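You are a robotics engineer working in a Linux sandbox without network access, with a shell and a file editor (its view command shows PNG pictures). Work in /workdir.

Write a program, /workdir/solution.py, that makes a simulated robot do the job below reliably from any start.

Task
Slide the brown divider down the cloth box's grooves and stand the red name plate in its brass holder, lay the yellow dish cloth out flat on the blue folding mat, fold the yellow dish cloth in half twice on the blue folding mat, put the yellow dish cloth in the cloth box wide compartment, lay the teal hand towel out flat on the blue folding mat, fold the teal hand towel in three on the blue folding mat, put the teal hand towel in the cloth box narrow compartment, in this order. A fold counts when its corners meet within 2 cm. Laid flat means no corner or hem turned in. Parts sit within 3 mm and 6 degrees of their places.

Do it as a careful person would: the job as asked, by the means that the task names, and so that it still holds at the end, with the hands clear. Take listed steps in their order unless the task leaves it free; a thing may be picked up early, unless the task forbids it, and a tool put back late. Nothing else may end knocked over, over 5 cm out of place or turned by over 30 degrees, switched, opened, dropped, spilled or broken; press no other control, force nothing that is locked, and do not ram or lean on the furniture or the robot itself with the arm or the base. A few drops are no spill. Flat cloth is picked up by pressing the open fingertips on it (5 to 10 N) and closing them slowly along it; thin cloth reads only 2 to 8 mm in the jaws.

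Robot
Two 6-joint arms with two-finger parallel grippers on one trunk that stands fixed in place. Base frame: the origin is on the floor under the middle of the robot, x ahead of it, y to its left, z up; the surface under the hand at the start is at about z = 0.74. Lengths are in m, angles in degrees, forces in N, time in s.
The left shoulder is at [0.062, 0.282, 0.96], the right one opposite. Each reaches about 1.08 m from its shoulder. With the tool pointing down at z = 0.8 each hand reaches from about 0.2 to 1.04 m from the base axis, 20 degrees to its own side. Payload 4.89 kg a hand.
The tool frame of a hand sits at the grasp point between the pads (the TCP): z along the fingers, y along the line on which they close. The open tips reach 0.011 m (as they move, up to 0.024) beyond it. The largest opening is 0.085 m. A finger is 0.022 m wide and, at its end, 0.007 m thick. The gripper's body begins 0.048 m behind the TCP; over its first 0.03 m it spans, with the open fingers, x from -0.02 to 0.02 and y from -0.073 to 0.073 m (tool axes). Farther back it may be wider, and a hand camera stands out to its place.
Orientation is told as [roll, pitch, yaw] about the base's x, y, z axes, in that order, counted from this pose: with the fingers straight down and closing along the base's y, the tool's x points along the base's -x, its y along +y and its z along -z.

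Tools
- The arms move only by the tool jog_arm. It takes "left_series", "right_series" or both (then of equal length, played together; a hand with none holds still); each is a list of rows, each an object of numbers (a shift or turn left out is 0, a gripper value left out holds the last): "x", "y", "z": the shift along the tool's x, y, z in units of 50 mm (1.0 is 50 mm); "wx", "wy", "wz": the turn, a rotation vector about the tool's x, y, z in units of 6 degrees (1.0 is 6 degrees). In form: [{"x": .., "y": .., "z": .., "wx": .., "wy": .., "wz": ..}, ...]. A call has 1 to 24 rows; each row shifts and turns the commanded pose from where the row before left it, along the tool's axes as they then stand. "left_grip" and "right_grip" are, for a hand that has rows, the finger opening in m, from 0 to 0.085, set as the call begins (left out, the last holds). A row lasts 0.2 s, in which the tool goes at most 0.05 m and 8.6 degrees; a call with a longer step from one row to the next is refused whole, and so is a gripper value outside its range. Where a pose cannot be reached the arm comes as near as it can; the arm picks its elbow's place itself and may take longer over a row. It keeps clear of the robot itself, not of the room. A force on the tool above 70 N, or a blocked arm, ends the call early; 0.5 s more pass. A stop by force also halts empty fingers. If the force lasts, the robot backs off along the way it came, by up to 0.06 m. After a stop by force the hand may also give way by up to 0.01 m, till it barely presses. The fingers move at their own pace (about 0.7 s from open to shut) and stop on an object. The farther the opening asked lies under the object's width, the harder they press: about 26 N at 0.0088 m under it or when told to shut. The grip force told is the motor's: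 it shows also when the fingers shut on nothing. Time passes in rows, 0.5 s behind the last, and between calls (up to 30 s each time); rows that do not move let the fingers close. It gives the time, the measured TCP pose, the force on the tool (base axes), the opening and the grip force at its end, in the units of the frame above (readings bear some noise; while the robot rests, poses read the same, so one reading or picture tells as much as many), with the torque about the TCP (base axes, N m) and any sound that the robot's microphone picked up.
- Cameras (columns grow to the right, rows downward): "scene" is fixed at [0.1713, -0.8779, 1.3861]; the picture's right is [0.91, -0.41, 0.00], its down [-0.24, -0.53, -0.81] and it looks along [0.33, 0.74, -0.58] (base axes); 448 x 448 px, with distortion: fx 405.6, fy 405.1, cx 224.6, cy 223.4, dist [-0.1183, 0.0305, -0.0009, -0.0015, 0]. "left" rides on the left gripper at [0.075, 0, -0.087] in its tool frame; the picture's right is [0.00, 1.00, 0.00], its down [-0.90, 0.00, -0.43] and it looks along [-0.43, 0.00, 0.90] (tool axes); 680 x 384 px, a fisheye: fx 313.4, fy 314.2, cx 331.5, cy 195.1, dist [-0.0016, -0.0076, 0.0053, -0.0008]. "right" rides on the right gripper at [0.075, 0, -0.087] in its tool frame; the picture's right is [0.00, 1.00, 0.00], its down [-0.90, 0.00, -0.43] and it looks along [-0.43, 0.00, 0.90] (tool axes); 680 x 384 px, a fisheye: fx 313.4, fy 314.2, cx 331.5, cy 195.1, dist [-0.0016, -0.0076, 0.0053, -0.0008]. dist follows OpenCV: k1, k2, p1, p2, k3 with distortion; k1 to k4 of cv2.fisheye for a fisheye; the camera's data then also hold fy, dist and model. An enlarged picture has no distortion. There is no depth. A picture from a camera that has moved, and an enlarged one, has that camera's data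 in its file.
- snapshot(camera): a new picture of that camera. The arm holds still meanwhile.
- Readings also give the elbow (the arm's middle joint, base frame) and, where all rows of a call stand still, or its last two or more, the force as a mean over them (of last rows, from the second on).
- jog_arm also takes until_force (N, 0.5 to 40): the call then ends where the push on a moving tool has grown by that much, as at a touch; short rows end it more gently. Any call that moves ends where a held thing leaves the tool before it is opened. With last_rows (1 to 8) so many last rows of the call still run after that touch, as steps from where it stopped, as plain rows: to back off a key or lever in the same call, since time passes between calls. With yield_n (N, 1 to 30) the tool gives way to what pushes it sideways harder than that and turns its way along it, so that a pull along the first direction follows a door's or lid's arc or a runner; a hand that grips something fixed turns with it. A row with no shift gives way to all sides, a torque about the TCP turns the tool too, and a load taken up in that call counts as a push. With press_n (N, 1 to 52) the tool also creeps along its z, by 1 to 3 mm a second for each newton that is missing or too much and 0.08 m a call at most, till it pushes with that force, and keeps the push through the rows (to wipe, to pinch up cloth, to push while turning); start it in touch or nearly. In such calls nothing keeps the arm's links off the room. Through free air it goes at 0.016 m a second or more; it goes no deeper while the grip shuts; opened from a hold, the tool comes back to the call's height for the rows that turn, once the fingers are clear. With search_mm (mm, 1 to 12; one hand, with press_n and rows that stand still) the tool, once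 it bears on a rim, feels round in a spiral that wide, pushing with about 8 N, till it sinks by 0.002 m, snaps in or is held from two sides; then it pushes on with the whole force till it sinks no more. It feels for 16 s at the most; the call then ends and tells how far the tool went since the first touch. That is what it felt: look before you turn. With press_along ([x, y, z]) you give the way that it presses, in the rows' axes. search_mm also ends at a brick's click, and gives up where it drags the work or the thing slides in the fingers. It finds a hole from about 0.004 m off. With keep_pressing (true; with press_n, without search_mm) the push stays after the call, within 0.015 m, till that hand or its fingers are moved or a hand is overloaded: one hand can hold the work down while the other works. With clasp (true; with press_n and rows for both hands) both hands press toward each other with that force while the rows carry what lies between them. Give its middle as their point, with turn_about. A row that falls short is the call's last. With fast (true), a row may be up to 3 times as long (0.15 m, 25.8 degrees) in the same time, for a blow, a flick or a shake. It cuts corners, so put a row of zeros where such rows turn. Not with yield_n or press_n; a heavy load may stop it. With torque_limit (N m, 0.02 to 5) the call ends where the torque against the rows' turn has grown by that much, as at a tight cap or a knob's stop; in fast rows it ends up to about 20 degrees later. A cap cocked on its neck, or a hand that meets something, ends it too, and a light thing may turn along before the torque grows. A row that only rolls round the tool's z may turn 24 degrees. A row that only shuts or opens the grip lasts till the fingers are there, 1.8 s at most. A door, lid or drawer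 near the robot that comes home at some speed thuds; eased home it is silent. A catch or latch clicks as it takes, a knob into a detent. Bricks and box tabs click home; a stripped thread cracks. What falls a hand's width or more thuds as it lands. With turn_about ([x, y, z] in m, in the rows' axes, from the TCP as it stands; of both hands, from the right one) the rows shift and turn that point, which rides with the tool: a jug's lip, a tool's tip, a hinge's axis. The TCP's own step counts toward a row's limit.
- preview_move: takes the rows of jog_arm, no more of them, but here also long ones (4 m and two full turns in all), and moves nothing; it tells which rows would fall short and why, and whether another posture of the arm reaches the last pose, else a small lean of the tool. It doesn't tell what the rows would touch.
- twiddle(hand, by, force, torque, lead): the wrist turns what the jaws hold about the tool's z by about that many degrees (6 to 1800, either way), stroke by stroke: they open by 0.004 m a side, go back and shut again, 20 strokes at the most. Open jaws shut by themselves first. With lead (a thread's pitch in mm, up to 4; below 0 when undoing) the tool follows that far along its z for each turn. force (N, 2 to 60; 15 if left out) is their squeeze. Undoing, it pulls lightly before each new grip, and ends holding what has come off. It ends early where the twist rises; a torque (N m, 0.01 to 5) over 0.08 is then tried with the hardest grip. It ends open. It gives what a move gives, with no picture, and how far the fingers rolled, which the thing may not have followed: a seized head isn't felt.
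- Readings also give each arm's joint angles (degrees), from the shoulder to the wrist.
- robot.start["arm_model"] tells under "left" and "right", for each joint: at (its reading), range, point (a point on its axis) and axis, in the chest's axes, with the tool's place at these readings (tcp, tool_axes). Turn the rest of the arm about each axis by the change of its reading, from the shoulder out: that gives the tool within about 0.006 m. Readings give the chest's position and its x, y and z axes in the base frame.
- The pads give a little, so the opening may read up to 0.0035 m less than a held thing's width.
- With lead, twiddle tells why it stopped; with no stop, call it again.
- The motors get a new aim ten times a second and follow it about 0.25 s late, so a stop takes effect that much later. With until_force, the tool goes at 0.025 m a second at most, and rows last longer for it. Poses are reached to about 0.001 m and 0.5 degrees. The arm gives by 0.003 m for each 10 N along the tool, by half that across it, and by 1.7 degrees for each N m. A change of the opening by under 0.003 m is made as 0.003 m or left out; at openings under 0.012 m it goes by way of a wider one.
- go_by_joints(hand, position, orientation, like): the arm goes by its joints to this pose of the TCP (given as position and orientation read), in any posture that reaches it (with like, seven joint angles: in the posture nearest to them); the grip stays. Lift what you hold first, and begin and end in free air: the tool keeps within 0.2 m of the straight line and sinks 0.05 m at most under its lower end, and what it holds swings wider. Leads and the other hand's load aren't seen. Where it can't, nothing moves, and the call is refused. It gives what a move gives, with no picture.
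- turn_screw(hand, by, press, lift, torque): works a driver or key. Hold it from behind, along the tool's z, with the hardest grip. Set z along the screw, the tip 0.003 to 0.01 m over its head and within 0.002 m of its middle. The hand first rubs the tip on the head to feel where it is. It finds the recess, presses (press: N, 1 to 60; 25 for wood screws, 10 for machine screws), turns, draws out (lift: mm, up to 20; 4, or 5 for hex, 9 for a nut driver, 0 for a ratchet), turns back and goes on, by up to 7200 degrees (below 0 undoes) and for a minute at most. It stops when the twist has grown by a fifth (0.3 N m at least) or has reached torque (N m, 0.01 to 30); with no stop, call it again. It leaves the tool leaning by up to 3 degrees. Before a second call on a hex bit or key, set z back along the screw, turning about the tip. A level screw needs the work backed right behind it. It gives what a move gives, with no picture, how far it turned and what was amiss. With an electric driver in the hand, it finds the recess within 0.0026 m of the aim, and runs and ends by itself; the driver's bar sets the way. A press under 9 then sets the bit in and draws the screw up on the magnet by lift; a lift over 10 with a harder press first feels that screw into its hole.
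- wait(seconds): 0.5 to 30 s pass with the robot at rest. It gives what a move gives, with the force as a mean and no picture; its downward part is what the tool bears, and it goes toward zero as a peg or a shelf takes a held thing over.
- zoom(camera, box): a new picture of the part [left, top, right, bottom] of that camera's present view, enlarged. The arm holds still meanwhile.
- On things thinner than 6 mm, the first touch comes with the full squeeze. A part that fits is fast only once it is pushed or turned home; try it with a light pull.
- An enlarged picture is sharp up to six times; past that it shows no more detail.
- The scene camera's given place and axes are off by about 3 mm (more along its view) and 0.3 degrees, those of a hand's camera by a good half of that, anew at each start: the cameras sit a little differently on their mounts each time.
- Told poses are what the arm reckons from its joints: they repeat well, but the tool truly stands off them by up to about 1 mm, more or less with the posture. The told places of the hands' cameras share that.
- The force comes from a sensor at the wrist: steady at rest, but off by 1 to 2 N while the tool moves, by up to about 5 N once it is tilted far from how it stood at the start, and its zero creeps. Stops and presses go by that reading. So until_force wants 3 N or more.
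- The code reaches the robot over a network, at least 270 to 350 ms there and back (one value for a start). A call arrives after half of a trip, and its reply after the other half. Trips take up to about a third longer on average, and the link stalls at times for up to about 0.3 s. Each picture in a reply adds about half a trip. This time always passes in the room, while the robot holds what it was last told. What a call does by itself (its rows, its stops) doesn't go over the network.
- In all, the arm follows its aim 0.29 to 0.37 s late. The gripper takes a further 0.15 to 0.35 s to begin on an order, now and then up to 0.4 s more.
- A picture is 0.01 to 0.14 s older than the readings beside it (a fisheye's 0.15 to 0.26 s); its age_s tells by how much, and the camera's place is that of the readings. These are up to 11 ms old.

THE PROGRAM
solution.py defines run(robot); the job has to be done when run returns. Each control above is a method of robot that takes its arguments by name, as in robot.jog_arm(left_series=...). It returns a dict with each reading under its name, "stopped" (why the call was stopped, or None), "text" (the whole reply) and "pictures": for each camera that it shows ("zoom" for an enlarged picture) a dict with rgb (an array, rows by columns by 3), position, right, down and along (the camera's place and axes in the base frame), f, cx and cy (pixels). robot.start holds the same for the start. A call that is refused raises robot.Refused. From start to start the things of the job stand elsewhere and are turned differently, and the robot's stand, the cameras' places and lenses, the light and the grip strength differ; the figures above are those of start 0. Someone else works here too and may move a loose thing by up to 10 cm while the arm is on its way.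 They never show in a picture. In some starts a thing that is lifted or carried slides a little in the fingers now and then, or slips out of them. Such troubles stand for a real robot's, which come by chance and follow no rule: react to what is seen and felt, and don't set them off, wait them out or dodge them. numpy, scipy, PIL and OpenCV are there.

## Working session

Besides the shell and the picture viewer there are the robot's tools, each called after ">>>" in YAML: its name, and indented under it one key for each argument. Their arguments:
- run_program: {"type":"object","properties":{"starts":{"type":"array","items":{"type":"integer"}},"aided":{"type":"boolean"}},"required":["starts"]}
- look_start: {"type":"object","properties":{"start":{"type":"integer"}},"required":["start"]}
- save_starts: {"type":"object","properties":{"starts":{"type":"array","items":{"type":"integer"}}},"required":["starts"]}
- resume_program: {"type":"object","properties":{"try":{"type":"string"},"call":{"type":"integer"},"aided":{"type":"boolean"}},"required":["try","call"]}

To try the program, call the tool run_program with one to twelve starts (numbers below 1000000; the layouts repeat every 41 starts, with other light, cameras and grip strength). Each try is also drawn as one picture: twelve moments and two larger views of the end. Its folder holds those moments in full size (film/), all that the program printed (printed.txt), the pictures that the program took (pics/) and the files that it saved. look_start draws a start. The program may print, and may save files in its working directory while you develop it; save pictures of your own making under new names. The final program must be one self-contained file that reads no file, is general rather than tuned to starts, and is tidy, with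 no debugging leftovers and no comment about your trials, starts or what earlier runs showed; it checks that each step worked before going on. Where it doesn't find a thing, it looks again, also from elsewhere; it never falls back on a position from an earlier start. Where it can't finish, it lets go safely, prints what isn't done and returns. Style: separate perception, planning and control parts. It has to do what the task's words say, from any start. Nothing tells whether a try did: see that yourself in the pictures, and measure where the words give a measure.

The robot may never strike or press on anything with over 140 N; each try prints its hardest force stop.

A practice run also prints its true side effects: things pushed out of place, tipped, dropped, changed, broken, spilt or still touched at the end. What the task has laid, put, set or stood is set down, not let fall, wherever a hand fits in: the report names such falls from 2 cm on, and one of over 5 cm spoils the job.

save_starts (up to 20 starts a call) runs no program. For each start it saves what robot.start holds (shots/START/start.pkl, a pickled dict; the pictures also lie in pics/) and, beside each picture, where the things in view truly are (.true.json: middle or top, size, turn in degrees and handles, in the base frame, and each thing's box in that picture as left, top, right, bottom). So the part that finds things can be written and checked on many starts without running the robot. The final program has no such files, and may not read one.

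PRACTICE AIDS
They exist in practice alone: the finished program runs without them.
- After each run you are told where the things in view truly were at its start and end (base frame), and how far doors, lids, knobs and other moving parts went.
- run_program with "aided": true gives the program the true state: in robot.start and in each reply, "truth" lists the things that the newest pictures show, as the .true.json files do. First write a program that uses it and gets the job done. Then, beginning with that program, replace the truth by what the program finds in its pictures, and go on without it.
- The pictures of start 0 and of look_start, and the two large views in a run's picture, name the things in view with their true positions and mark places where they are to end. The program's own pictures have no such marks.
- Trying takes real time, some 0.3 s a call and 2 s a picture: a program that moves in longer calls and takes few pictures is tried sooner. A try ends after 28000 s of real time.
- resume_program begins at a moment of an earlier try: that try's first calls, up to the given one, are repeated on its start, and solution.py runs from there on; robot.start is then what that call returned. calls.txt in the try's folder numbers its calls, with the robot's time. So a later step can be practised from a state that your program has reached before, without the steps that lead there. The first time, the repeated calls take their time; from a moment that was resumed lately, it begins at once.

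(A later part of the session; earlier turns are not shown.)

View /tmp/m.png

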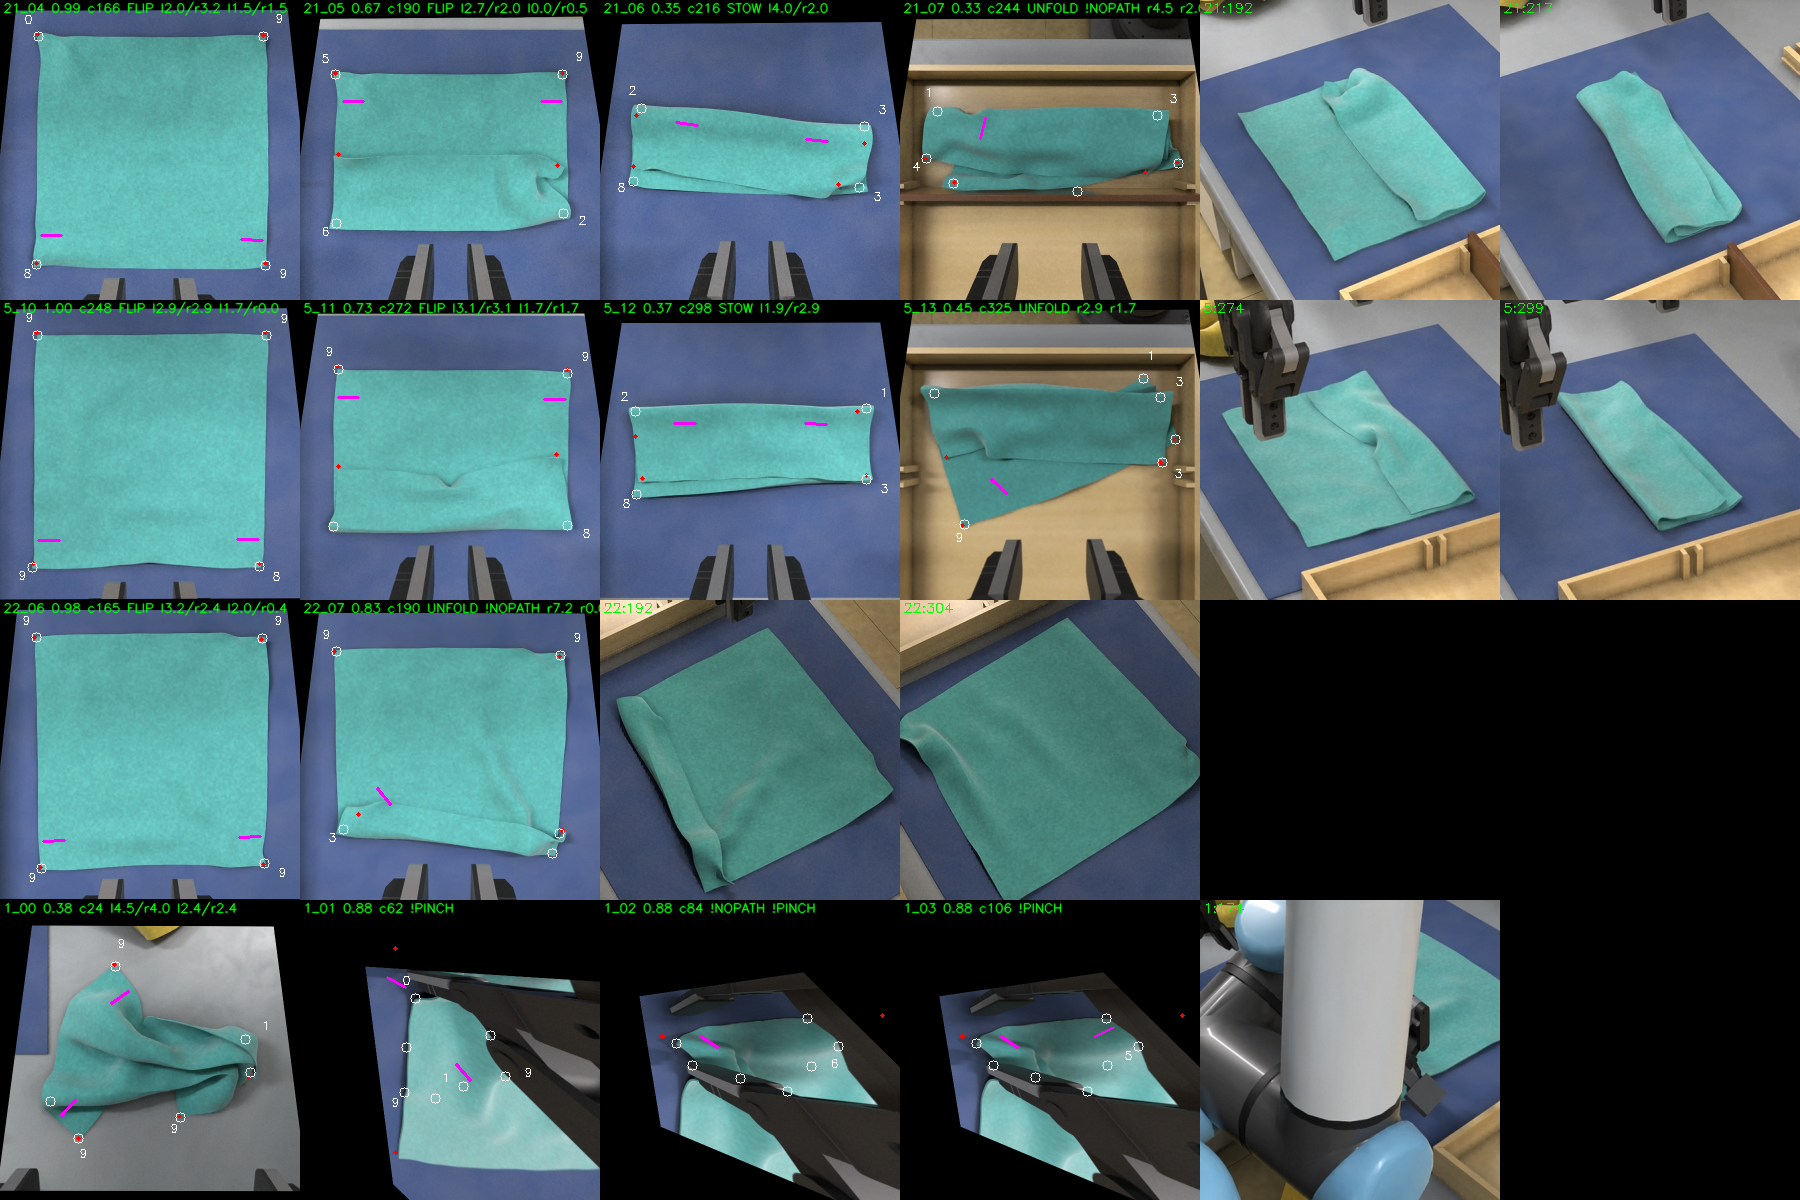

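```bash
cd /workdir && ls -d dev/src_v* && for v in 1 2 3 4; do echo "=== v$v"; grep -h -A1 -E "^def |^    def " dev/src_v$v/2[4-9]*.py 2>/dev/null | grep -E 'def |"""' | paste -sd' ' | sed 's/  */ /g; s/ def /\ndef /g' | grep '"""' | cut -c1-220; done; ls dev/*.py | wc -l; head -2 dev/t[0-9]*.py | grep -E "^#|==>" | paste -sd' ' | sed 's/==> /\n/g' | cut -c1-200
```

```text
dev/src_v1
dev/src_v2
dev/src_v3
dev/src_v4
=== v1
def poses(self, z=MAT_Z): """The pose with open fingers astride the edge, leaning so that both bear, and the pose once shut."""
def sweep_off(pose, way, length): """The pose to which opened fingers move on, wiping the pinched hem out flat."""
def vertex_pinch(vertex, toward): """A pinch at a vertex, across the leg that points most nearly toward a place."""
def opening_pairs(cloth, shape): """Pairs of pinches by which the lifted cloth should fall more open, as (merit, pinches)."""
def hem_pairs(cloth, shape): """Pairs of pinches at the ends of each side of a cloth that lies mostly open, as (merit, pinches)."""
def lifting_options(cloth, shape): """Sets of one or two pinches to lift a cloth by and lay it down more open, the most promising first."""
def dragging_track(cloth, pinch, mat): """Let the cloth hang from one pinch, then draw it out across the mat."""
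def hanging_tracks(cloth, pinches, mat): """Lift the cloth by two pinches till it hangs over the mat, the hands side by side."""
def laying_path(cloth, hanging, mat, way): """From hanging taut between the hands, draw the cloth down onto the mat, away from the robot if way is 1."""
def side_pinch(sheet, side, place, depth, layers): """A pinch across a side, `place` from its start, taking in whatever sticks out there."""
def folding_track(pinch, target): """Turn the pinched edge over in a low arc, so that it comes to lie on the target."""
def folding(sheet, side, share, layers): """Pinches and tracks that fold a side over, by that share of the way to the opposite one."""
def stowing_by_spine(sheet, spine, compartment): """Take a folded square by its closed side and draw it down lengthwise into the compartment."""
def stowing_by_ends(sheet, compartment): """Take a folded strip by both ends and lower it, taut, into the compartment."""
=== v2
def poses(self): """The hand with open fingers and with shut ones."""
def vertex_pinch(vertex, toward): """A pinch at a vertex, across the leg that points most nearly toward a place."""
def opening_pairs(cloth, shape): """Pairs of pinches by which the lifted cloth should fall more open, as (merit, pinches)."""
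def hem_pairs(cloth, shape): """Pairs of pinches at the ends of each side of a cloth that lies mostly open, as (merit, pinches)."""
def triangle_pairs(cloth, shape): """For a cloth folded along a diagonal: an end of the fold, and the upper of the two corners opposite it."""
def lifting_options(cloth, shape, one_handed): """Sets of one or two pinches to lift a cloth by and lay it down more open, the most promising first."""
def dragging_track(cloth, pinch, site): """Let the cloth hang from one pinch, then draw it across the site with its hollow side up."""
def hanging_tracks(cloth, pinches, site): """Lift the cloth by two pinches till it hangs over the site, the hands side by side."""
def laying_path(cloth, hanging, site, way): """From hanging taut between the hands, draw the cloth down onto the site, away from the robot if way is 1."""
def scoop_track(pose, hem, way, flap, z=MAT_Z): """A fingertip takes the hem of a flap that lies turned back on the cloth, and lifts it over its crease."""
def stroke_track(start, end, z): """Shut fingertips go from start to end at one height, their broad side ahead."""
def smoothing_tracks(cloth, shape): """Strokes that turn out the corners and the hems of a nearly flat cloth, the worst first."""
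def crease_pinches(sheet, side, share, layers, opening=PINCH_OPENING): """Pinches at both ends of the line that runs along a side, that share of the way to the opposite one."""
def landing_profile(length, ridge): """Places (ahead of the middle of where it is to lie, height, lean) that lay a hanging fold down."""
def halving(sheet, side, layers, goal, opening=PINCH_OPENING): """Lift the cloth by its middle line so that the halves hang together, and lay it down, that side trailing."""
def arc_track(pinch, goal, rise, last_height, last_lean=0.0): """Pinch, then go to the goal in an arc."""
def pleating(sheet, side, lean=15.0): """Lift the line a third in from a side and lay it on the opposite hem, which folds the cloth in three."""
def edge_pinch(sheet, side, offset, layers, bite=EDGE_BITE): """A pinch of all layers from a side, `offset` from its middle, taking in whatever sticks out there."""
def flipping(sheet, side): """Turn one end of a doubled cloth over onto the other."""
def stowing(sheet, side, layers, compartment): """Take a folded cloth by one side, turn that side to the box and draw the cloth in over the wall."""
def stowing_crosswise(sheet, side, offsets, compartment): """Take a folded strip by a long side, lift it over the wall and lay it down in the compartment."""
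=== v3
def poses(self): """The hand with open fingers and with shut ones."""
def vertex_pinch(vertex, toward): """A pinch at a vertex, across the leg that points most nearly toward a place."""
def opening_pairs(cloth, shape): """Pairs of pinches by which the lifted cloth should fall more open, as (merit, pinches)."""
def hem_pairs(cloth, shape): """Pairs of pinches at the ends of each side of a cloth that lies mostly open, as (merit, pinches)."""
def triangle_pairs(cloth, shape): """For a cloth folded along a diagonal: an end of the fold, and the upper of the two corners opposite it."""
def lifting_options(cloth, shape, one_handed): """Sets of one or two pinches to lift a cloth by and lay it down more open, the most promising first."""
def dragging_track(cloth, pinch, site): """Let the cloth hang from one pinch, then draw it across the site with its hollow side up."""
def hanging_tracks(cloth, pinches, site): """Lift the cloth by two pinches till it hangs over the site, the hands side by side."""
def laying_path(cloth, hanging, site, way): """From hanging taut between the hands, draw the cloth down onto the site, away from the robot if way is 1."""
def scoop_track(pose, hem, way, flap, z=MAT_Z): """A fingertip takes the hem of a flap that lies turned back on the cloth, and lifts it over its crease."""
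def stroke_track(start, end, z): """Shut fingertips go from start to end at one height, their broad side ahead."""
def uncurling_track(hem, outward, layers): """One fingertip irons a hem down and stays on it; the other stands still while that one comes near."""
def smoothing_tracks(cloth, shape): """Strokes that turn out the corners and the hems of a nearly flat cloth, the worst first."""
def crease_pinches(sheet, side, share, layers, opening=PINCH_OPENING): """Pinches at both ends of the line that runs along a side, that share of the way to the opposite one."""
def landing_profile(length, ridge): """Places (ahead of the middle of where it is to lie, height, lean) that lay a hanging fold down."""
def halving(sheet, side, layers, goal, opening=PINCH_OPENING): """Lift the cloth by its middle line so that the halves hang together, and lay it down, that side trailing."""
def arc_track(pinch, goal, rise, last_height, last_lean=0.0): """Pinch, then go to the goal in an arc."""
def pleating(sheet, side, lean=15.0): """Lift the line a third in from a side and lay it on the opposite hem, which folds the cloth in three."""
def edge_pinch(sheet, side, offset, layers, bite=EDGE_BITE): """A pinch of all layers from a side, `offset` from its middle, taking in whatever sticks out there."""
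def flipping(sheet, side): """Turn one end of a doubled cloth over onto the other."""
def stowing(sheet, side, layers, compartment): """Take a folded cloth by one side, turn that side to the box and draw the cloth in over the wall."""
def stowing_crosswise(sheet, side, offsets, compartment): """Take a folded strip by a long side, lift it over the wall and lay it down in the compartment."""
=== v4
def poses(self): """The hand with open fingers and with shut ones."""
def touches(self, outline): """Whether an open finger would come down on what lies within the outline."""
def vertex_pinch(vertex, toward): """A pinch at a vertex, across the leg that points most nearly toward a place."""
def opening_pairs(cloth, shape): """Pairs of pinches by which the lifted cloth should fall more open, as (merit, pinches)."""
def hem_pairs(cloth, shape): """Pairs of pinches at the ends of each side of a cloth that lies mostly open, as (merit, pinches)."""
def triangle_pairs(cloth, shape): """For a cloth folded along a diagonal: an end of the fold, and the upper of the two corners opposite it."""
def lifting_options(cloth, shape, one_handed, keep_off): """Sets of one or two pinches to lift a cloth by and lay it down more open, the most promising first."""
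def dragging_track(cloth, pinch, site): """Let the cloth hang from one pinch, then draw it across the site with its hollow side up."""
def hanging_tracks(cloth, pinches, site): """Lift the cloth by two pinches till it hangs over the site, the hands side by side."""
def laying_path(cloth, pinches, hanging, site): """From hanging taut between the hands, draw the cloth down onto the site, the way that turns it over."""
def scoop_track(pose, hem, way, flap, rise): """A fingertip takes the hem of a flap that lies turned back on the cloth, and lifts it over its crease."""
def turned_in_flaps(cloth, shape): """Where a nearly flat cloth falls short of its square, as (how far, place on its outline, way out), corners first."""
def smoothing_track(length, crease, way): """A stroke that turns a flap out."""
def ridge_pinches(sheet, side, share, layers=1, insets=(0.028, 0.028)): """Pinches at both ends of the line that runs along a side, that share of the way to the opposite one."""
def draping_tracks(pinches, length, centre, way, last_lean): """Lift a cloth by its middle line so that the halves hang together, and draw them that way down onto the centre."""
def halving(sheet, centre, way): """Fold a flat cloth in half, its crease facing that way."""
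def quartering(sheet, side, centre, way): """Fold a cloth whose crease faces that way in half again, so that the new crease does and that side ends on top.
def arc_track(pinch, goal, rise, last_lean=0.0): """Pinch, then go to the goal in an arc."""
def pleating(sheet, side): """Lift the line a third in from a side and lay it on the opposite hem, which folds the cloth in three."""
def crease_pinch(sheet, side, offset, layers): """A pinch of the crease along a side of a folded cloth, `offset` from its middle."""
def drawing_in(sheet, side, space): """Take a folded cloth by the crease that faces the box, and draw it in over the wall."""
def lifting_in(sheet, side, space): """Take a folded strip by the crease along a long side, lift it over the wall and lay it down."""
def unfolding_pinches(shape, loose_way): """Pinches of the top layer of a folded cloth, near its corners; first the one that lies farthest that way."""
def clearing_tracks(shape, site, goal, keep_off): """Tracks that each take the edge of a cloth away from the site, to the goal; the most urgent first."""
90

dev/t10.py <== 
dev/t11.py <== 
dev/t12.py <== 
dev/t13.py <== 
dev/t14.py <== 
dev/t15.py <== 
dev/t16.py <== 
dev/t17.py <== 
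dev/t18.py <== 
dev/t19.py <== 
dev/t2.py <== 
dev/t20.py <== # rigid parts with one deliberate drop each 
dev/t21.py <== 
dev/t22.py <== 
dev/t23.py <== 
dev/t24.py <== 
dev/t25.py <== 
dev/t26.py <== 
dev/t27.py <== 
dev/t28.py <== 
dev/t29.py <== 
dev/t3.py <== 
dev/t30.py <== 
dev/t31.py <== 
dev/t32.py <== 
dev/t33.py <== 
dev/t34.py <== 
dev/t35.py <== 
dev/t36.py <== 
dev/t37.py <== 
dev/t4.py <== 
dev/t5.py <== 
dev/t6.py <== 
dev/t7.py <== 
dev/t8.py <== 
dev/t9.py <==
```

```bash
cd /workdir && cat src/20_plan_arm.py src/30_control.py
```

```text
# =============================================================================
# Planning: reach, clearance and viewpoints
# =============================================================================

ARM_BASE = {"left": np.array([0.06, 0.42, 0.96]), "right": np.array([0.06, -0.42, 0.96])}
UPPER_ARM, FOREARM = 0.425, 0.392
WRIST_ACROSS, WRIST_AHEAD, WRIST_TO_TCP = 0.127, 0.100, 0.242
WRIST_RANGE, MOST_FIRST_LEAN = 171.0, 19.0
HAND_CLEARANCE, ROOM_CLEARANCE = 0.022, 0.003


def arm_plane(hand, pose):
    """The bearing of the arm's plane, and the distance and height of the forearm's end in it."""
    fingers = pose.axes[:, 2]
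    wrist = pose.tip - (TIP_REACH + WRIST_TO_TCP) * fingers - ARM_BASE[hand]
    span = max(np.hypot(wrist[0], wrist[1]), 1.01 * WRIST_ACROSS)
    azimuth = bearing(wrist) + SIDE[hand] * np.degrees(np.arcsin(WRIST_ACROSS / span))
    ahead = unit([-fingers[2], fingers[:2] @ direction(azimuth)])
    return azimuth, np.array([np.sqrt(span ** 2 - WRIST_ACROSS ** 2), wrist[2]]) - WRIST_AHEAD * ahead


def spare_reach(hand, pose):
    """How much farther the arm could stretch at this pose."""
    return UPPER_ARM + FOREARM - np.linalg.norm(arm_plane(hand, pose)[1])


def wrist_turn(hand, pose):
    """The angle of the arm's last joint at this pose."""
    azimuth, axes = arm_plane(hand, pose)[0], pose.axes
    ahead = np.cross(axes[:, 2], at_height(direction(azimuth + 90.0), 0.0))
    return wrap(bearing(-ahead @ axes), around=pose.yaw - azimuth)


def sideways(pose, way):
    """The part of a level vector along which the hand can lean with both fingertips staying level."""
    return direction(pose.yaw) * np.clip(2.0 * direction(pose.yaw) @ way, -1.0, 1.0)


def within_reach(hand, pose, spare=0.015, level=False):
    """The pose, leaning toward the shoulder as far as the arm needs."""
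    home = unit((ARM_BASE[hand] - pose.tip)[:2])
    home = sideways(pose, home) if level else home
    for _ in range(50):
        if spare_reach(hand, pose) >= spare:
            break
        pose = replace(pose, lean=pose.lean + home)
    return pose


@dataclass
class Obstacle:
    footprint: Rect
    top: float


def hand_spheres(hand, pose):
    """Centres and radii of spheres that cover the fingers, gripper, camera, wrist and forearm."""
    half = pose.opening / 2
    parts = [(0, 0, z, 0.041) for z in (-0.095, -0.135, -0.175, -0.22, -0.262)] + [(0.081, 0, -0.1, 0.03)]
    for side in (1, -1):
        parts += [(0, side * (half + 0.002), 0.015, 0.009), (0, side * (half + 0.004), -0.004, 0.012),
                  (0, side * (half + 0.02), -0.027, 0.016), (0, side * (0.046 + 0.2 * half), -0.061, 0.019)]
    parts = np.array(parts)
    azimuth, end = arm_plane(hand, pose)
    length = np.linalg.norm(end)
    along = (length ** 2 + UPPER_ARM ** 2 - FOREARM ** 2) / (2 * length)
    elbow = along * unit(end) + np.sqrt(max(UPPER_ARM ** 2 - along ** 2, 0.0)) * left_of(unit(end))
    elbow, end = (ARM_BASE[hand] + at_height(point[0] * direction(azimuth), point[1]) for point in (elbow, end))
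    bend = end + at_height(WRIST_ACROSS * direction(azimuth - 90.0 * SIDE[hand]), 0.0)
    wrist = pose.tcp - WRIST_TO_TCP * pose.axes[:, 2]
    links = np.vstack([(wrist + bend) / 2, np.linspace(1.15 * bend - 0.15 * end, end, 3), np.linspace(end, elbow, 6)[1:]])
    return (np.vstack([pose.tcp + parts[:, :3] @ pose.axes.T, links]),
            np.r_[parts[:, 3], np.full(len(links) - 1, 0.043), 0.06])


def hand_gap(poses):
    """The free space between the two hands."""
    if len(poses) < 2:
        return np.inf
    (first, first_radii), (second, second_radii) = (hand_spheres(h, p) for h, p in poses.items())
    return np.min(np.linalg.norm(first[:, None] - second, axis=2) - first_radii[:, None] - second_radii)


def room_gap(hand, pose, obstacles):
    """The free space between a hand and the nearest obstacle."""
    centres, radii = hand_spheres(hand, pose)
    gap = np.inf
    for obstacle in obstacles:
        outside = np.column_stack([np.abs(obstacle.footprint.local(centres)) - obstacle.footprint.size / 2,
                                   centres[:, 2] - obstacle.top])
        gap = min(gap, np.min(np.linalg.norm(outside.clip(0), axis=1) - radii))
    return gap


def ways_to_follow(hand, track, obstacles):
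    """The track as the hand can follow it: with the camera on either side, where that is possible."""
    track = [within_reach(hand, pose, spare=0.008, level=pose.opening > 0.0) for pose in track]
    if any(spare_reach(hand, pose) < 0.0 for pose in track):
        return []
    wrist = np.array([wrist_turn(hand, pose) for pose in track])
    ways = [[replace(pose, yaw=pose.yaw + turn) for pose in track]
            for turn in np.arange(-540.0, 541.0, 180.0) if np.abs(wrist + turn).max() < WRIST_RANGE]
    return [way for way in ways if all(room_gap(hand, pose, obstacles) >= ROOM_CLEARANCE for pose in way)]


def assign_hands(tracks, parking, obstacles):
    """Give each of one or two tracks of poses a hand, the wrists leaning apart as far as they must.

    Returns the waypoints, each {hand: Pose} in the tracks' order; or None if the hands have no room.
    """
    apart = [unit((first.tip - last.tip)[:2]) for first, last in zip(tracks[0], tracks[-1])]
    options = []
    for hands in (HANDS, HANDS[::-1]):
        if any(SIDE[hands[0]] * way[1] < -0.35 for way in apart):
            continue
        for lean in (0.0, 6.0, 12.0, 18.0) if len(tracks) == 2 else (0.0,):
            ways = [ways_to_follow(hand, [replace(p, lean=p.lean + lean * sideways(p, sign * a))
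                                          for p, a in zip(track, apart)], obstacles)
                    for hand, track, sign in zip(hands, tracks, (1, -1))]
            for choice in product(*ways):
                path = [dict(zip(hands, poses)) for poses in zip(*choice)]
                gap = min(hand_gap({**parking, **poses}) for poses in path)
                tilts = [[distance(p.lean, q.lean) for p, q in zip(way, track)] for way, track in zip(choice, tracks)]
                turn = sum(abs(way[0].yaw) for way in choice)
                if gap >= HAND_CLEARANCE and max(tilt[0] for tilt in tilts) <= MOST_FIRST_LEAN:
                    options.append((sum(3 * tilt[0] + max(tilt) for tilt in tilts) - 100 * min(gap, 0.06) - gap + turn / 200, path))
            if options and options[-1][0] < 4 * lean:
                break
    return min(options, key=lambda option: option[0])[1] if options else None


def route(starts, goals, clear, obstacles):
    """Waypoints from starts to goals, the fingertips above `clear` and the hands apart on the way."""
    def raised(poses, aside=(0.0, 0.0)):
        poses = {hand: pose.at(max(pose.tip[2], clear)) for hand, pose in poses.items()}
        for hand, way in zip(HANDS, aside):
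            if way:
                poses[hand] = replace(poses[hand].shifted((0.0, SIDE[hand] * way)), lean=np.zeros(2))
        return {hand: within_reach(hand, pose, spare=0.004) for hand, pose in poses.items()}

    def margin(poses):
        return min(hand_gap(poses) - HAND_CLEARANCE, *(room_gap(h, p, obstacles) - 0.01 for h, p in poses.items()))

    enough = min(0.005, margin(raised(starts)) - 0.003, margin(raised(goals)) - 0.003)
    options = []
    for aside in ((0.0, 0.0), (0.04, 0.04), (0.0, 0.12), (0.09, 0.09), (0.0, 0.24), (0.15, 0.15), (-0.06, 0.1)):
        stages = [raised(starts), raised(starts, aside), raised(goals, aside), raised(goals)]
        least = min(margin({hand: first[hand].toward(second[hand], share) for hand in HANDS})
                    for first, second, count in zip(stages, stages[1:], (3, 12, 3))
                    for share in np.linspace(0, 1, count))
        options.append((least, stages + [goals]))
        if least >= enough:
            break
    return max(options, key=lambda option: option[0])[1]


def viewpoint(eye, target, yaw=0.0):
    """The pose that puts the camera at `eye`, the target's row amid those clear of the fingers."""
    ahead = direction(yaw)
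    sight = np.degrees(np.arctan2((target - eye)[:2] @ ahead, eye[2] - target[2]))
    pose = Pose(np.zeros(3), yaw, ahead * (CAMERA_TILT - 14.5 - sight))
    return replace(pose, tip=eye + pose.axes @ ([0.0, 0.0, TIP_REACH] - CAMERA_MOUNT))


def reachable_eye(hand, eye, target, obstacles):
    """The camera's place, drawn back toward the shoulder as far as the arm and the room ask."""
    back = at_height(unit((ARM_BASE[hand] - eye)[:2]), 0.0)
    for _ in range(60):
        pose = viewpoint(eye, target)
        if spare_reach(hand, pose) >= 0.015 and room_gap(hand, replace(pose, opening=WIDE_OPEN), obstacles) > 0.0:
            break
        eye = eye + 0.01 * back
    return eye


def overhead_viewpoint(hand, target, height, obstacles, back=0.02):
    return viewpoint(reachable_eye(hand, target + [-back, 0.0, height], target, obstacles), target)


def stereo_viewpoints(hand, region, z, obstacles, spread):
    """Three camera places over a region, not in one line, as near to overhead as the arm reaches."""
    target = at_height((region.min(axis=0) + region.max(axis=0)) / 2, z)
    height = float(np.clip(1.32 * np.ptp(region[:, 0]), 0.27, 0.54))
    eye = reachable_eye(hand, target + [0.0, 0.0, height], target, obstacles)
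    offsets = spread * height * np.array([[0, 0, 0], [-0.3, SIDE[hand], 0], [-1, 0.1 * SIDE[hand], 0]])
    return [viewpoint(reachable_eye(hand, eye + offset, target, obstacles), target) for offset in offsets]


def nearer_hand(xy):
    return "left" if xy[1] > 0.0 else "right"


def lookouts(likely, obstacles, height, back):
    """Hands and poses from which to search the table, beginning with the likely place."""
    for xy in (likely, (0.62, 0.1), (0.62, -0.2), (0.62, -0.45), (0.85, -0.3), (0.85, 0.02), (0.6, 0.3), (0.48, 0.02)):
        yield nearer_hand(xy), overhead_viewpoint(nearer_hand(xy), at_height(xy, TABLE_Z), height, obstacles, back)


def calibration_poses(mat):
    """Both hands over the mat's sides, their cameras facing three ways in turn."""
    return [{hand: Pose(at_height(mat.world([-0.06, 0.17 * SIDE[hand]]), TABLE_Z + 0.21), yaw) for hand in HANDS}
            for yaw in (-90.0, 0.0, 90.0)]


def room_obstacles(mat):
    """The wall behind the table and the cupboard to its left."""
    return [Obstacle(Rect(mat.world(centre), np.array(size), 0.0), 2.0)
            for centre, size in (((0.6, 0.0), (0.4, 3.0)), ((0.3, 0.835), (0.8, 0.6)))]


def box_obstacles(box, parts):
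    """The walls of the box and the parts that sit in it."""
    walls = [Rect(box.world(way * (box.size - BOX_WALL) / 2), np.where(way, BOX_WALL, box.size), box.yaw)
             for way in np.array([[1, 0], [-1, 0], [0, 1], [0, -1]])]
    return ([Obstacle(wall, BOX_RIM_Z) for wall in walls]
            + [Obstacle(Rect(part.seat(box).centre[:2], part.size[:2], box.yaw), BOX_FLOOR_Z + part.height) for part in parts])


def parking_pose(hand, mat):
    return Pose(at_height(mat.world([-0.2, 0.3 * SIDE[hand]]), TABLE_Z + 0.26), 0.0)


# =============================================================================
# Control
# =============================================================================

ROW_SECONDS, ROW_SHIFT, ROW_TURN, ROWS_PER_CALL = 0.2, 0.05, 6.0, 24


class Rig:
    """The robot's calls, in terms of poses and pictures."""

    def __init__(self, robot):
        self.robot = robot
        self.readings = dict(robot.start)
        self.cast = {hand: np.zeros(2) for hand in HANDS}
        self.mount = {hand: np.zeros(6) for hand in HANDS}
        self.lens = {}
        self.parking = {hand: self.pose(hand) for hand in HANDS}
        self.obstacles = []

    def _call(self, control, **arguments):
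        reply = getattr(self.robot, control)(**arguments)
        self.readings.update(reply)
        return reply

    def pose(self, hand):
        turn = Rotation.from_euler("xyz", self.readings[hand + "_orientation"], degrees=True)
        pose = Pose.from_tool(np.array(self.readings[hand + "_position"], float), turn.as_matrix() @ TOOL_DOWN)
        return replace(pose, yaw=wrap(pose.yaw, around=arm_plane(hand, pose)[0]), opening=self.opening(hand))

    def opening(self, hand):
        return self.readings[hand + "_opening"]

    def force(self, hand):
        return np.array(self.readings[hand + "_ft_force"], float)

    def steady_torque(self, hand):
        self.hold([hand], rows=2)
        return np.array(self.readings[hand + "_ft_torque"], float)

    def snapshot(self, hand):
        self.lens[hand] = self._call("snapshot", camera=hand)["pictures"][hand]
        return Picture(self.lens[hand], self.cast[hand], self.mount[hand])

    def close_up(self, hand, points):
        """An enlarged picture of the part of the view that holds the points."""
        if hand not in self.lens:
            self.snapshot(hand)
        pose = self.pose(hand)
        cos, sin = direction(CAMERA_TILT)
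        right, down, along = np.array([[0, 1, 0], [-cos, 0, -sin], [-sin, 0, cos]]) @ pose.axes.T
        camera = Picture({**self.lens[hand], "position": pose.tcp + pose.axes @ CAMERA_MOUNT,
                          "right": right, "down": down, "along": along})
        pixels = camera.project(points)
        size = np.array(camera.rgb.shape[1::-1])
        low = np.clip(np.floor(pixels.min(axis=0)), 0, size - 40)
        high = np.clip(np.ceil(pixels.max(axis=0)), low + 40, size)
        reply = self._call("zoom", camera=hand, box=[int(v) for v in (*low, *high)])
        return Picture(reply["pictures"]["zoom"], self.cast[hand], self.mount[hand])

    @staticmethod
    def _rows(poses):
        rows = []
        for before, after in zip(poses, poses[1:]):
            shift = before.axes.T @ (after.tcp - before.tcp) / ROW_SHIFT
            turn = Rotation.from_matrix(before.axes.T @ after.axes).as_rotvec(degrees=True) / ROW_TURN
            rows.append(dict(zip(("x", "y", "z", "wx", "wy", "wz"), map(float, (*shift, *turn)))))
        return rows

    @staticmethod
    def _steps(start, waypoints, speed):
        """The waypoints cut into steps of one row each, all hands in time with each other."""
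        steps = []
        for goal in waypoints:
            count = 0
            for hand in goal:
                turn = np.hypot(goal[hand].yaw - start[hand].yaw, distance(goal[hand].lean, start[hand].lean))
                way = max(distance(goal[hand].tip, start[hand].tip), distance(goal[hand].tcp, start[hand].tcp))
                count = max(count, int(np.ceil(way / (speed * ROW_SECONDS) - 0.02)), int(np.ceil(turn / 7.5 - 0.02)))
            steps += [{hand: start[hand].toward(goal[hand], k / count) for hand in goal} for k in range(1, count + 1)]
            start = goal
        return steps or [start]

    def move(self, *waypoints, speed=0.23, grip=None, **options):
        """Go through waypoints, each {hand: Pose}. Tells why the robot stopped early, if it did."""
        hands = list(waypoints[0])
        setbacks = 0
        while waypoints:
            start = {hand: self.pose(hand) for hand in hands}
            steps = self._steps(start, waypoints, speed)
            now = steps[:ROWS_PER_CALL]
            series = {hand: self._rows([start[hand]] + [step[hand] for step in now]) for hand in hands}
            stopped = self._jog(series, grip, options)
            if stopped:
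                return stopped
            done = len(now)
            if not options and self.miss(now[-1]) > 0.012:
                setbacks += 1
                if setbacks > 2:
                    return "the arm fell short"
                done = min(range(done), key=lambda k: self.miss(now[k]))
            waypoints = steps[done:]
        return None

    def miss(self, goals):
        return max((distance(self.pose(hand).tip, goal.tip) for hand, goal in goals.items()), default=0.0)

    def hold(self, hands, rows=1, grip=None, **options):
        """Stand still for some rows, to work the fingers or to press."""
        return self._jog({hand: [{"z": 0.0}] * rows for hand in hands}, grip, options) if hands else None

    def _jog(self, series, grip, options):
        arguments = {hand + "_series": rows for hand, rows in series.items()}
        if grip is not None:
            grips = grip if isinstance(grip, dict) else dict.fromkeys(series, grip)
            arguments.update({hand + "_grip": float(opening) for hand, opening in grips.items()})
        return self._call("jog_arm", **arguments, **options)["stopped"]

    def shift(self, hands, xy=(0.0, 0.0), z=0.0, **options):
        return self.move({hand: self.pose(hand).shifted(xy, z) for hand in hands}, **options)

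    def travel(self, goals, clear=TABLE_Z + 0.11, **options):
        """Go to the goals, parking a hand that has none. Tells whether the hands arrived."""
        starts = {hand: self.pose(hand) for hand in HANDS}
        if hand_gap(goals) < 0.5 * HAND_CLEARANCE:
            return False
        waypoints = route(starts, {**self.parking, **goals}, clear, self.obstacles)
        if "grip" in options and any(pose.tip[2] < TABLE_Z + 0.05 for pose in starts.values()):
            self.move(waypoints.pop(0))
        self.move(*waypoints, **options)
        return self.miss(goals) < 0.006

    def touch_down(self, hand, goal, force):
        """Go slowly toward the goal till the hand bears on something. Tells how far short of the goal it stays."""
        way = unit(goal.tip - self.pose(hand).tip)
        self.move({hand: goal}, speed=0.02, until_force=force)
        return (goal.tip - self.pose(hand).tip) @ way
```

```bash
cd /workdir && cat dev/ev.py; grep -n -B3 -A12 "NOTE l2.4/r2.4" runs/068_start1/log.txt | cut -c1-520 | head -60
```

```text
import re,numpy as np
def events(path):
    E=[]
    for l in open(path):
        m=re.match(r'\s+#(\d+) jog (\d+) rows real \S+ clock (\S+) (\{.*?\}) (.*)',l)
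        if m:
            e=dict(n=int(m[1]),clock=float(m[3]),args=eval(m[4]),H={},C=None,notes=[],text=m[5])
            for h in re.findall(r"\('[lr]'.*?\], [-0-9.e]+, [-0-9.e]+, [-0-9.e]+\)",m[5]):
                h=eval(h);e['H'][h[0]]=dict(tip=np.array(h[1])*1000-[0,0,742],yaw=h[2],lean=h[3],F=h[4],o=h[5]*1000)
            E.append(e)
        elif l.startswith('   C') and E: E[-1]['C']=np.array([[int(v) for v in c.split(',')] for c in l.split()[1:]],float)
        elif E and l.startswith(('NOTE','LOOK')): E[-1]['notes'].append(l.strip())
    return E
49-   C 647,-8,1 646,-256,1 419,-253,19 427,-24,1
50-  #41 jog 1 rows real 6.7 clock 87.2 {'left_grip': 0.0, 'right_grip': 0.0} ('l', [0.4226, -0.0478, 0.7457], -90.0, [-0.0, 6.1], [0.7, 0.2, -0.5], 0.0024, 34.9, -0.03) ('r', [0.4229, -0.2468, 0.746], 89.9, [0.1, -6.2], [-0.1, 0.6, -0.1], 0.0024, 34.7, -0.09)  
51-   C 640,-9,1 634,-256,1 423,-256,19 421,-24,1
52:NOTE l2.4/r2.4
53-  #42 jog 11 rows real 12.3 clock 90.4 {} ('l', [0.4028, -0.049, 0.7506], -90.1, [-25.2, 6.1], [0.3, 1.5, 0.2], 0.0024, 34.9, -0.22) ('r', [0.4035, -0.2461, 0.7504], 89.5, [-24.9, -6.0], [1.1, -0.8, 0.3], 0.0024, 34.3, 0.08)  
54-   C 621,-10,1 612,-256,1 397,-255,21 399,-26,4
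55-  #43 jog 1 rows real 4.5 clock 92.0 {'left_grip': 0.016, 'right_grip': 0.016} ('l', [0.4031, -0.049, 0.7508], -90.1, [-25.2, 6.1], [0.3, 1.4, 0.2], 0.0163, 0.2, -0.2) ('r', [0.4037, -0.2462, 0.7503], 89.5, [-24.9, -6.0], [0.9, -0.4, 0.2], 0.0163, 0.1, 0.04)  
56-   C 621,-10,1 612,-256,1 395,-256,18 394,-25,2
57-  #44 jog 2 rows real 4.0 clock 93.2 {} ('l', [0.393, -0.0488, 0.7566], -90.1, [-25.2, 6.1], [0.2, 1.4, -0.4], 0.0163, 0.1, -0.21) ('r', [0.4037, -0.2462, 0.7503], 89.5, [-24.9, -6.0], [0.5, -0.2, 0.0], 0.0163, 0.1, 0.02)  ["right hand out of reach, approached as far as the arm can: row 1 (row 1: the arm would meet the robot's body; short by 0.012 m and 0.0 degrees)"]
58-   C 621,-10,1 612,-256,1 395,-256,18 387,-26,1
59-  #45 jog 2 rows real 3.0 clock 94.3 {} ('l', [0.3931, -0.0489, 0.7567], -90.1, [-25.2, 6.1], [0.4, 1.4, -0.2], 0.0163, 0.1, -0.2) ('r', [0.4038, -0.2462, 0.7503], 89.5, [-24.9, -6.0], [0.6, -0.1, 0.4], 0.0163, 0.1, -0.01)  ["right hand out of reach, approached as far as the arm can: row 1 (row 1: the arm would meet the robot's body; short by 0.012 m and 0.0 degrees)"]
60-   C 621,-10,1 612,-256,1 395,-256,18 387,-26,1
61-  #46 jog 2 rows real 3.9 clock 95.6 {} ('l', [0.3931, -0.0488, 0.7567], -90.1, [-25.1, 6.1], [0.4, 1.3, -0.5], 0.0163, 0.1, -0.2) ('r', [0.4038, -0.2462, 0.7503], 89.5, [-24.9, -6.0], [0.7, -0.3, 0.3], 0.0163, 0.1, 0.03)  ["right hand out of reach, approached as far as the arm can: row 1 (row 1: the arm would meet the robot's body; short by 0.012 m and 0.0 degrees)"]
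62-   C 621,-10,1 612,-256,1 395,-256,18 387,-26,1
63-  #47 jog 16 rows real 4.0 clock 96.8 {} ('l', [0.3929, -0.0487, 0.788], -90.1, [-25.2, 6.1], [0.0, 1.7, -0.7], 0.0163, 0.0, -0.26) ('r', [0.4037, -0.2462, 0.7503], 89.5, [-24.9, -6.0], [0.6, 0.1, 0.4], 0.0163, 0.0, -0.02)  ["right hand out of reach, approached as far as the arm can: row 1 (row 1: the arm would meet the robot's body; short by 0.033 m and 0.0 degrees)"]
64-   C 621,-10,1 612,-256,1 395,-256,19 387,-26,1
```

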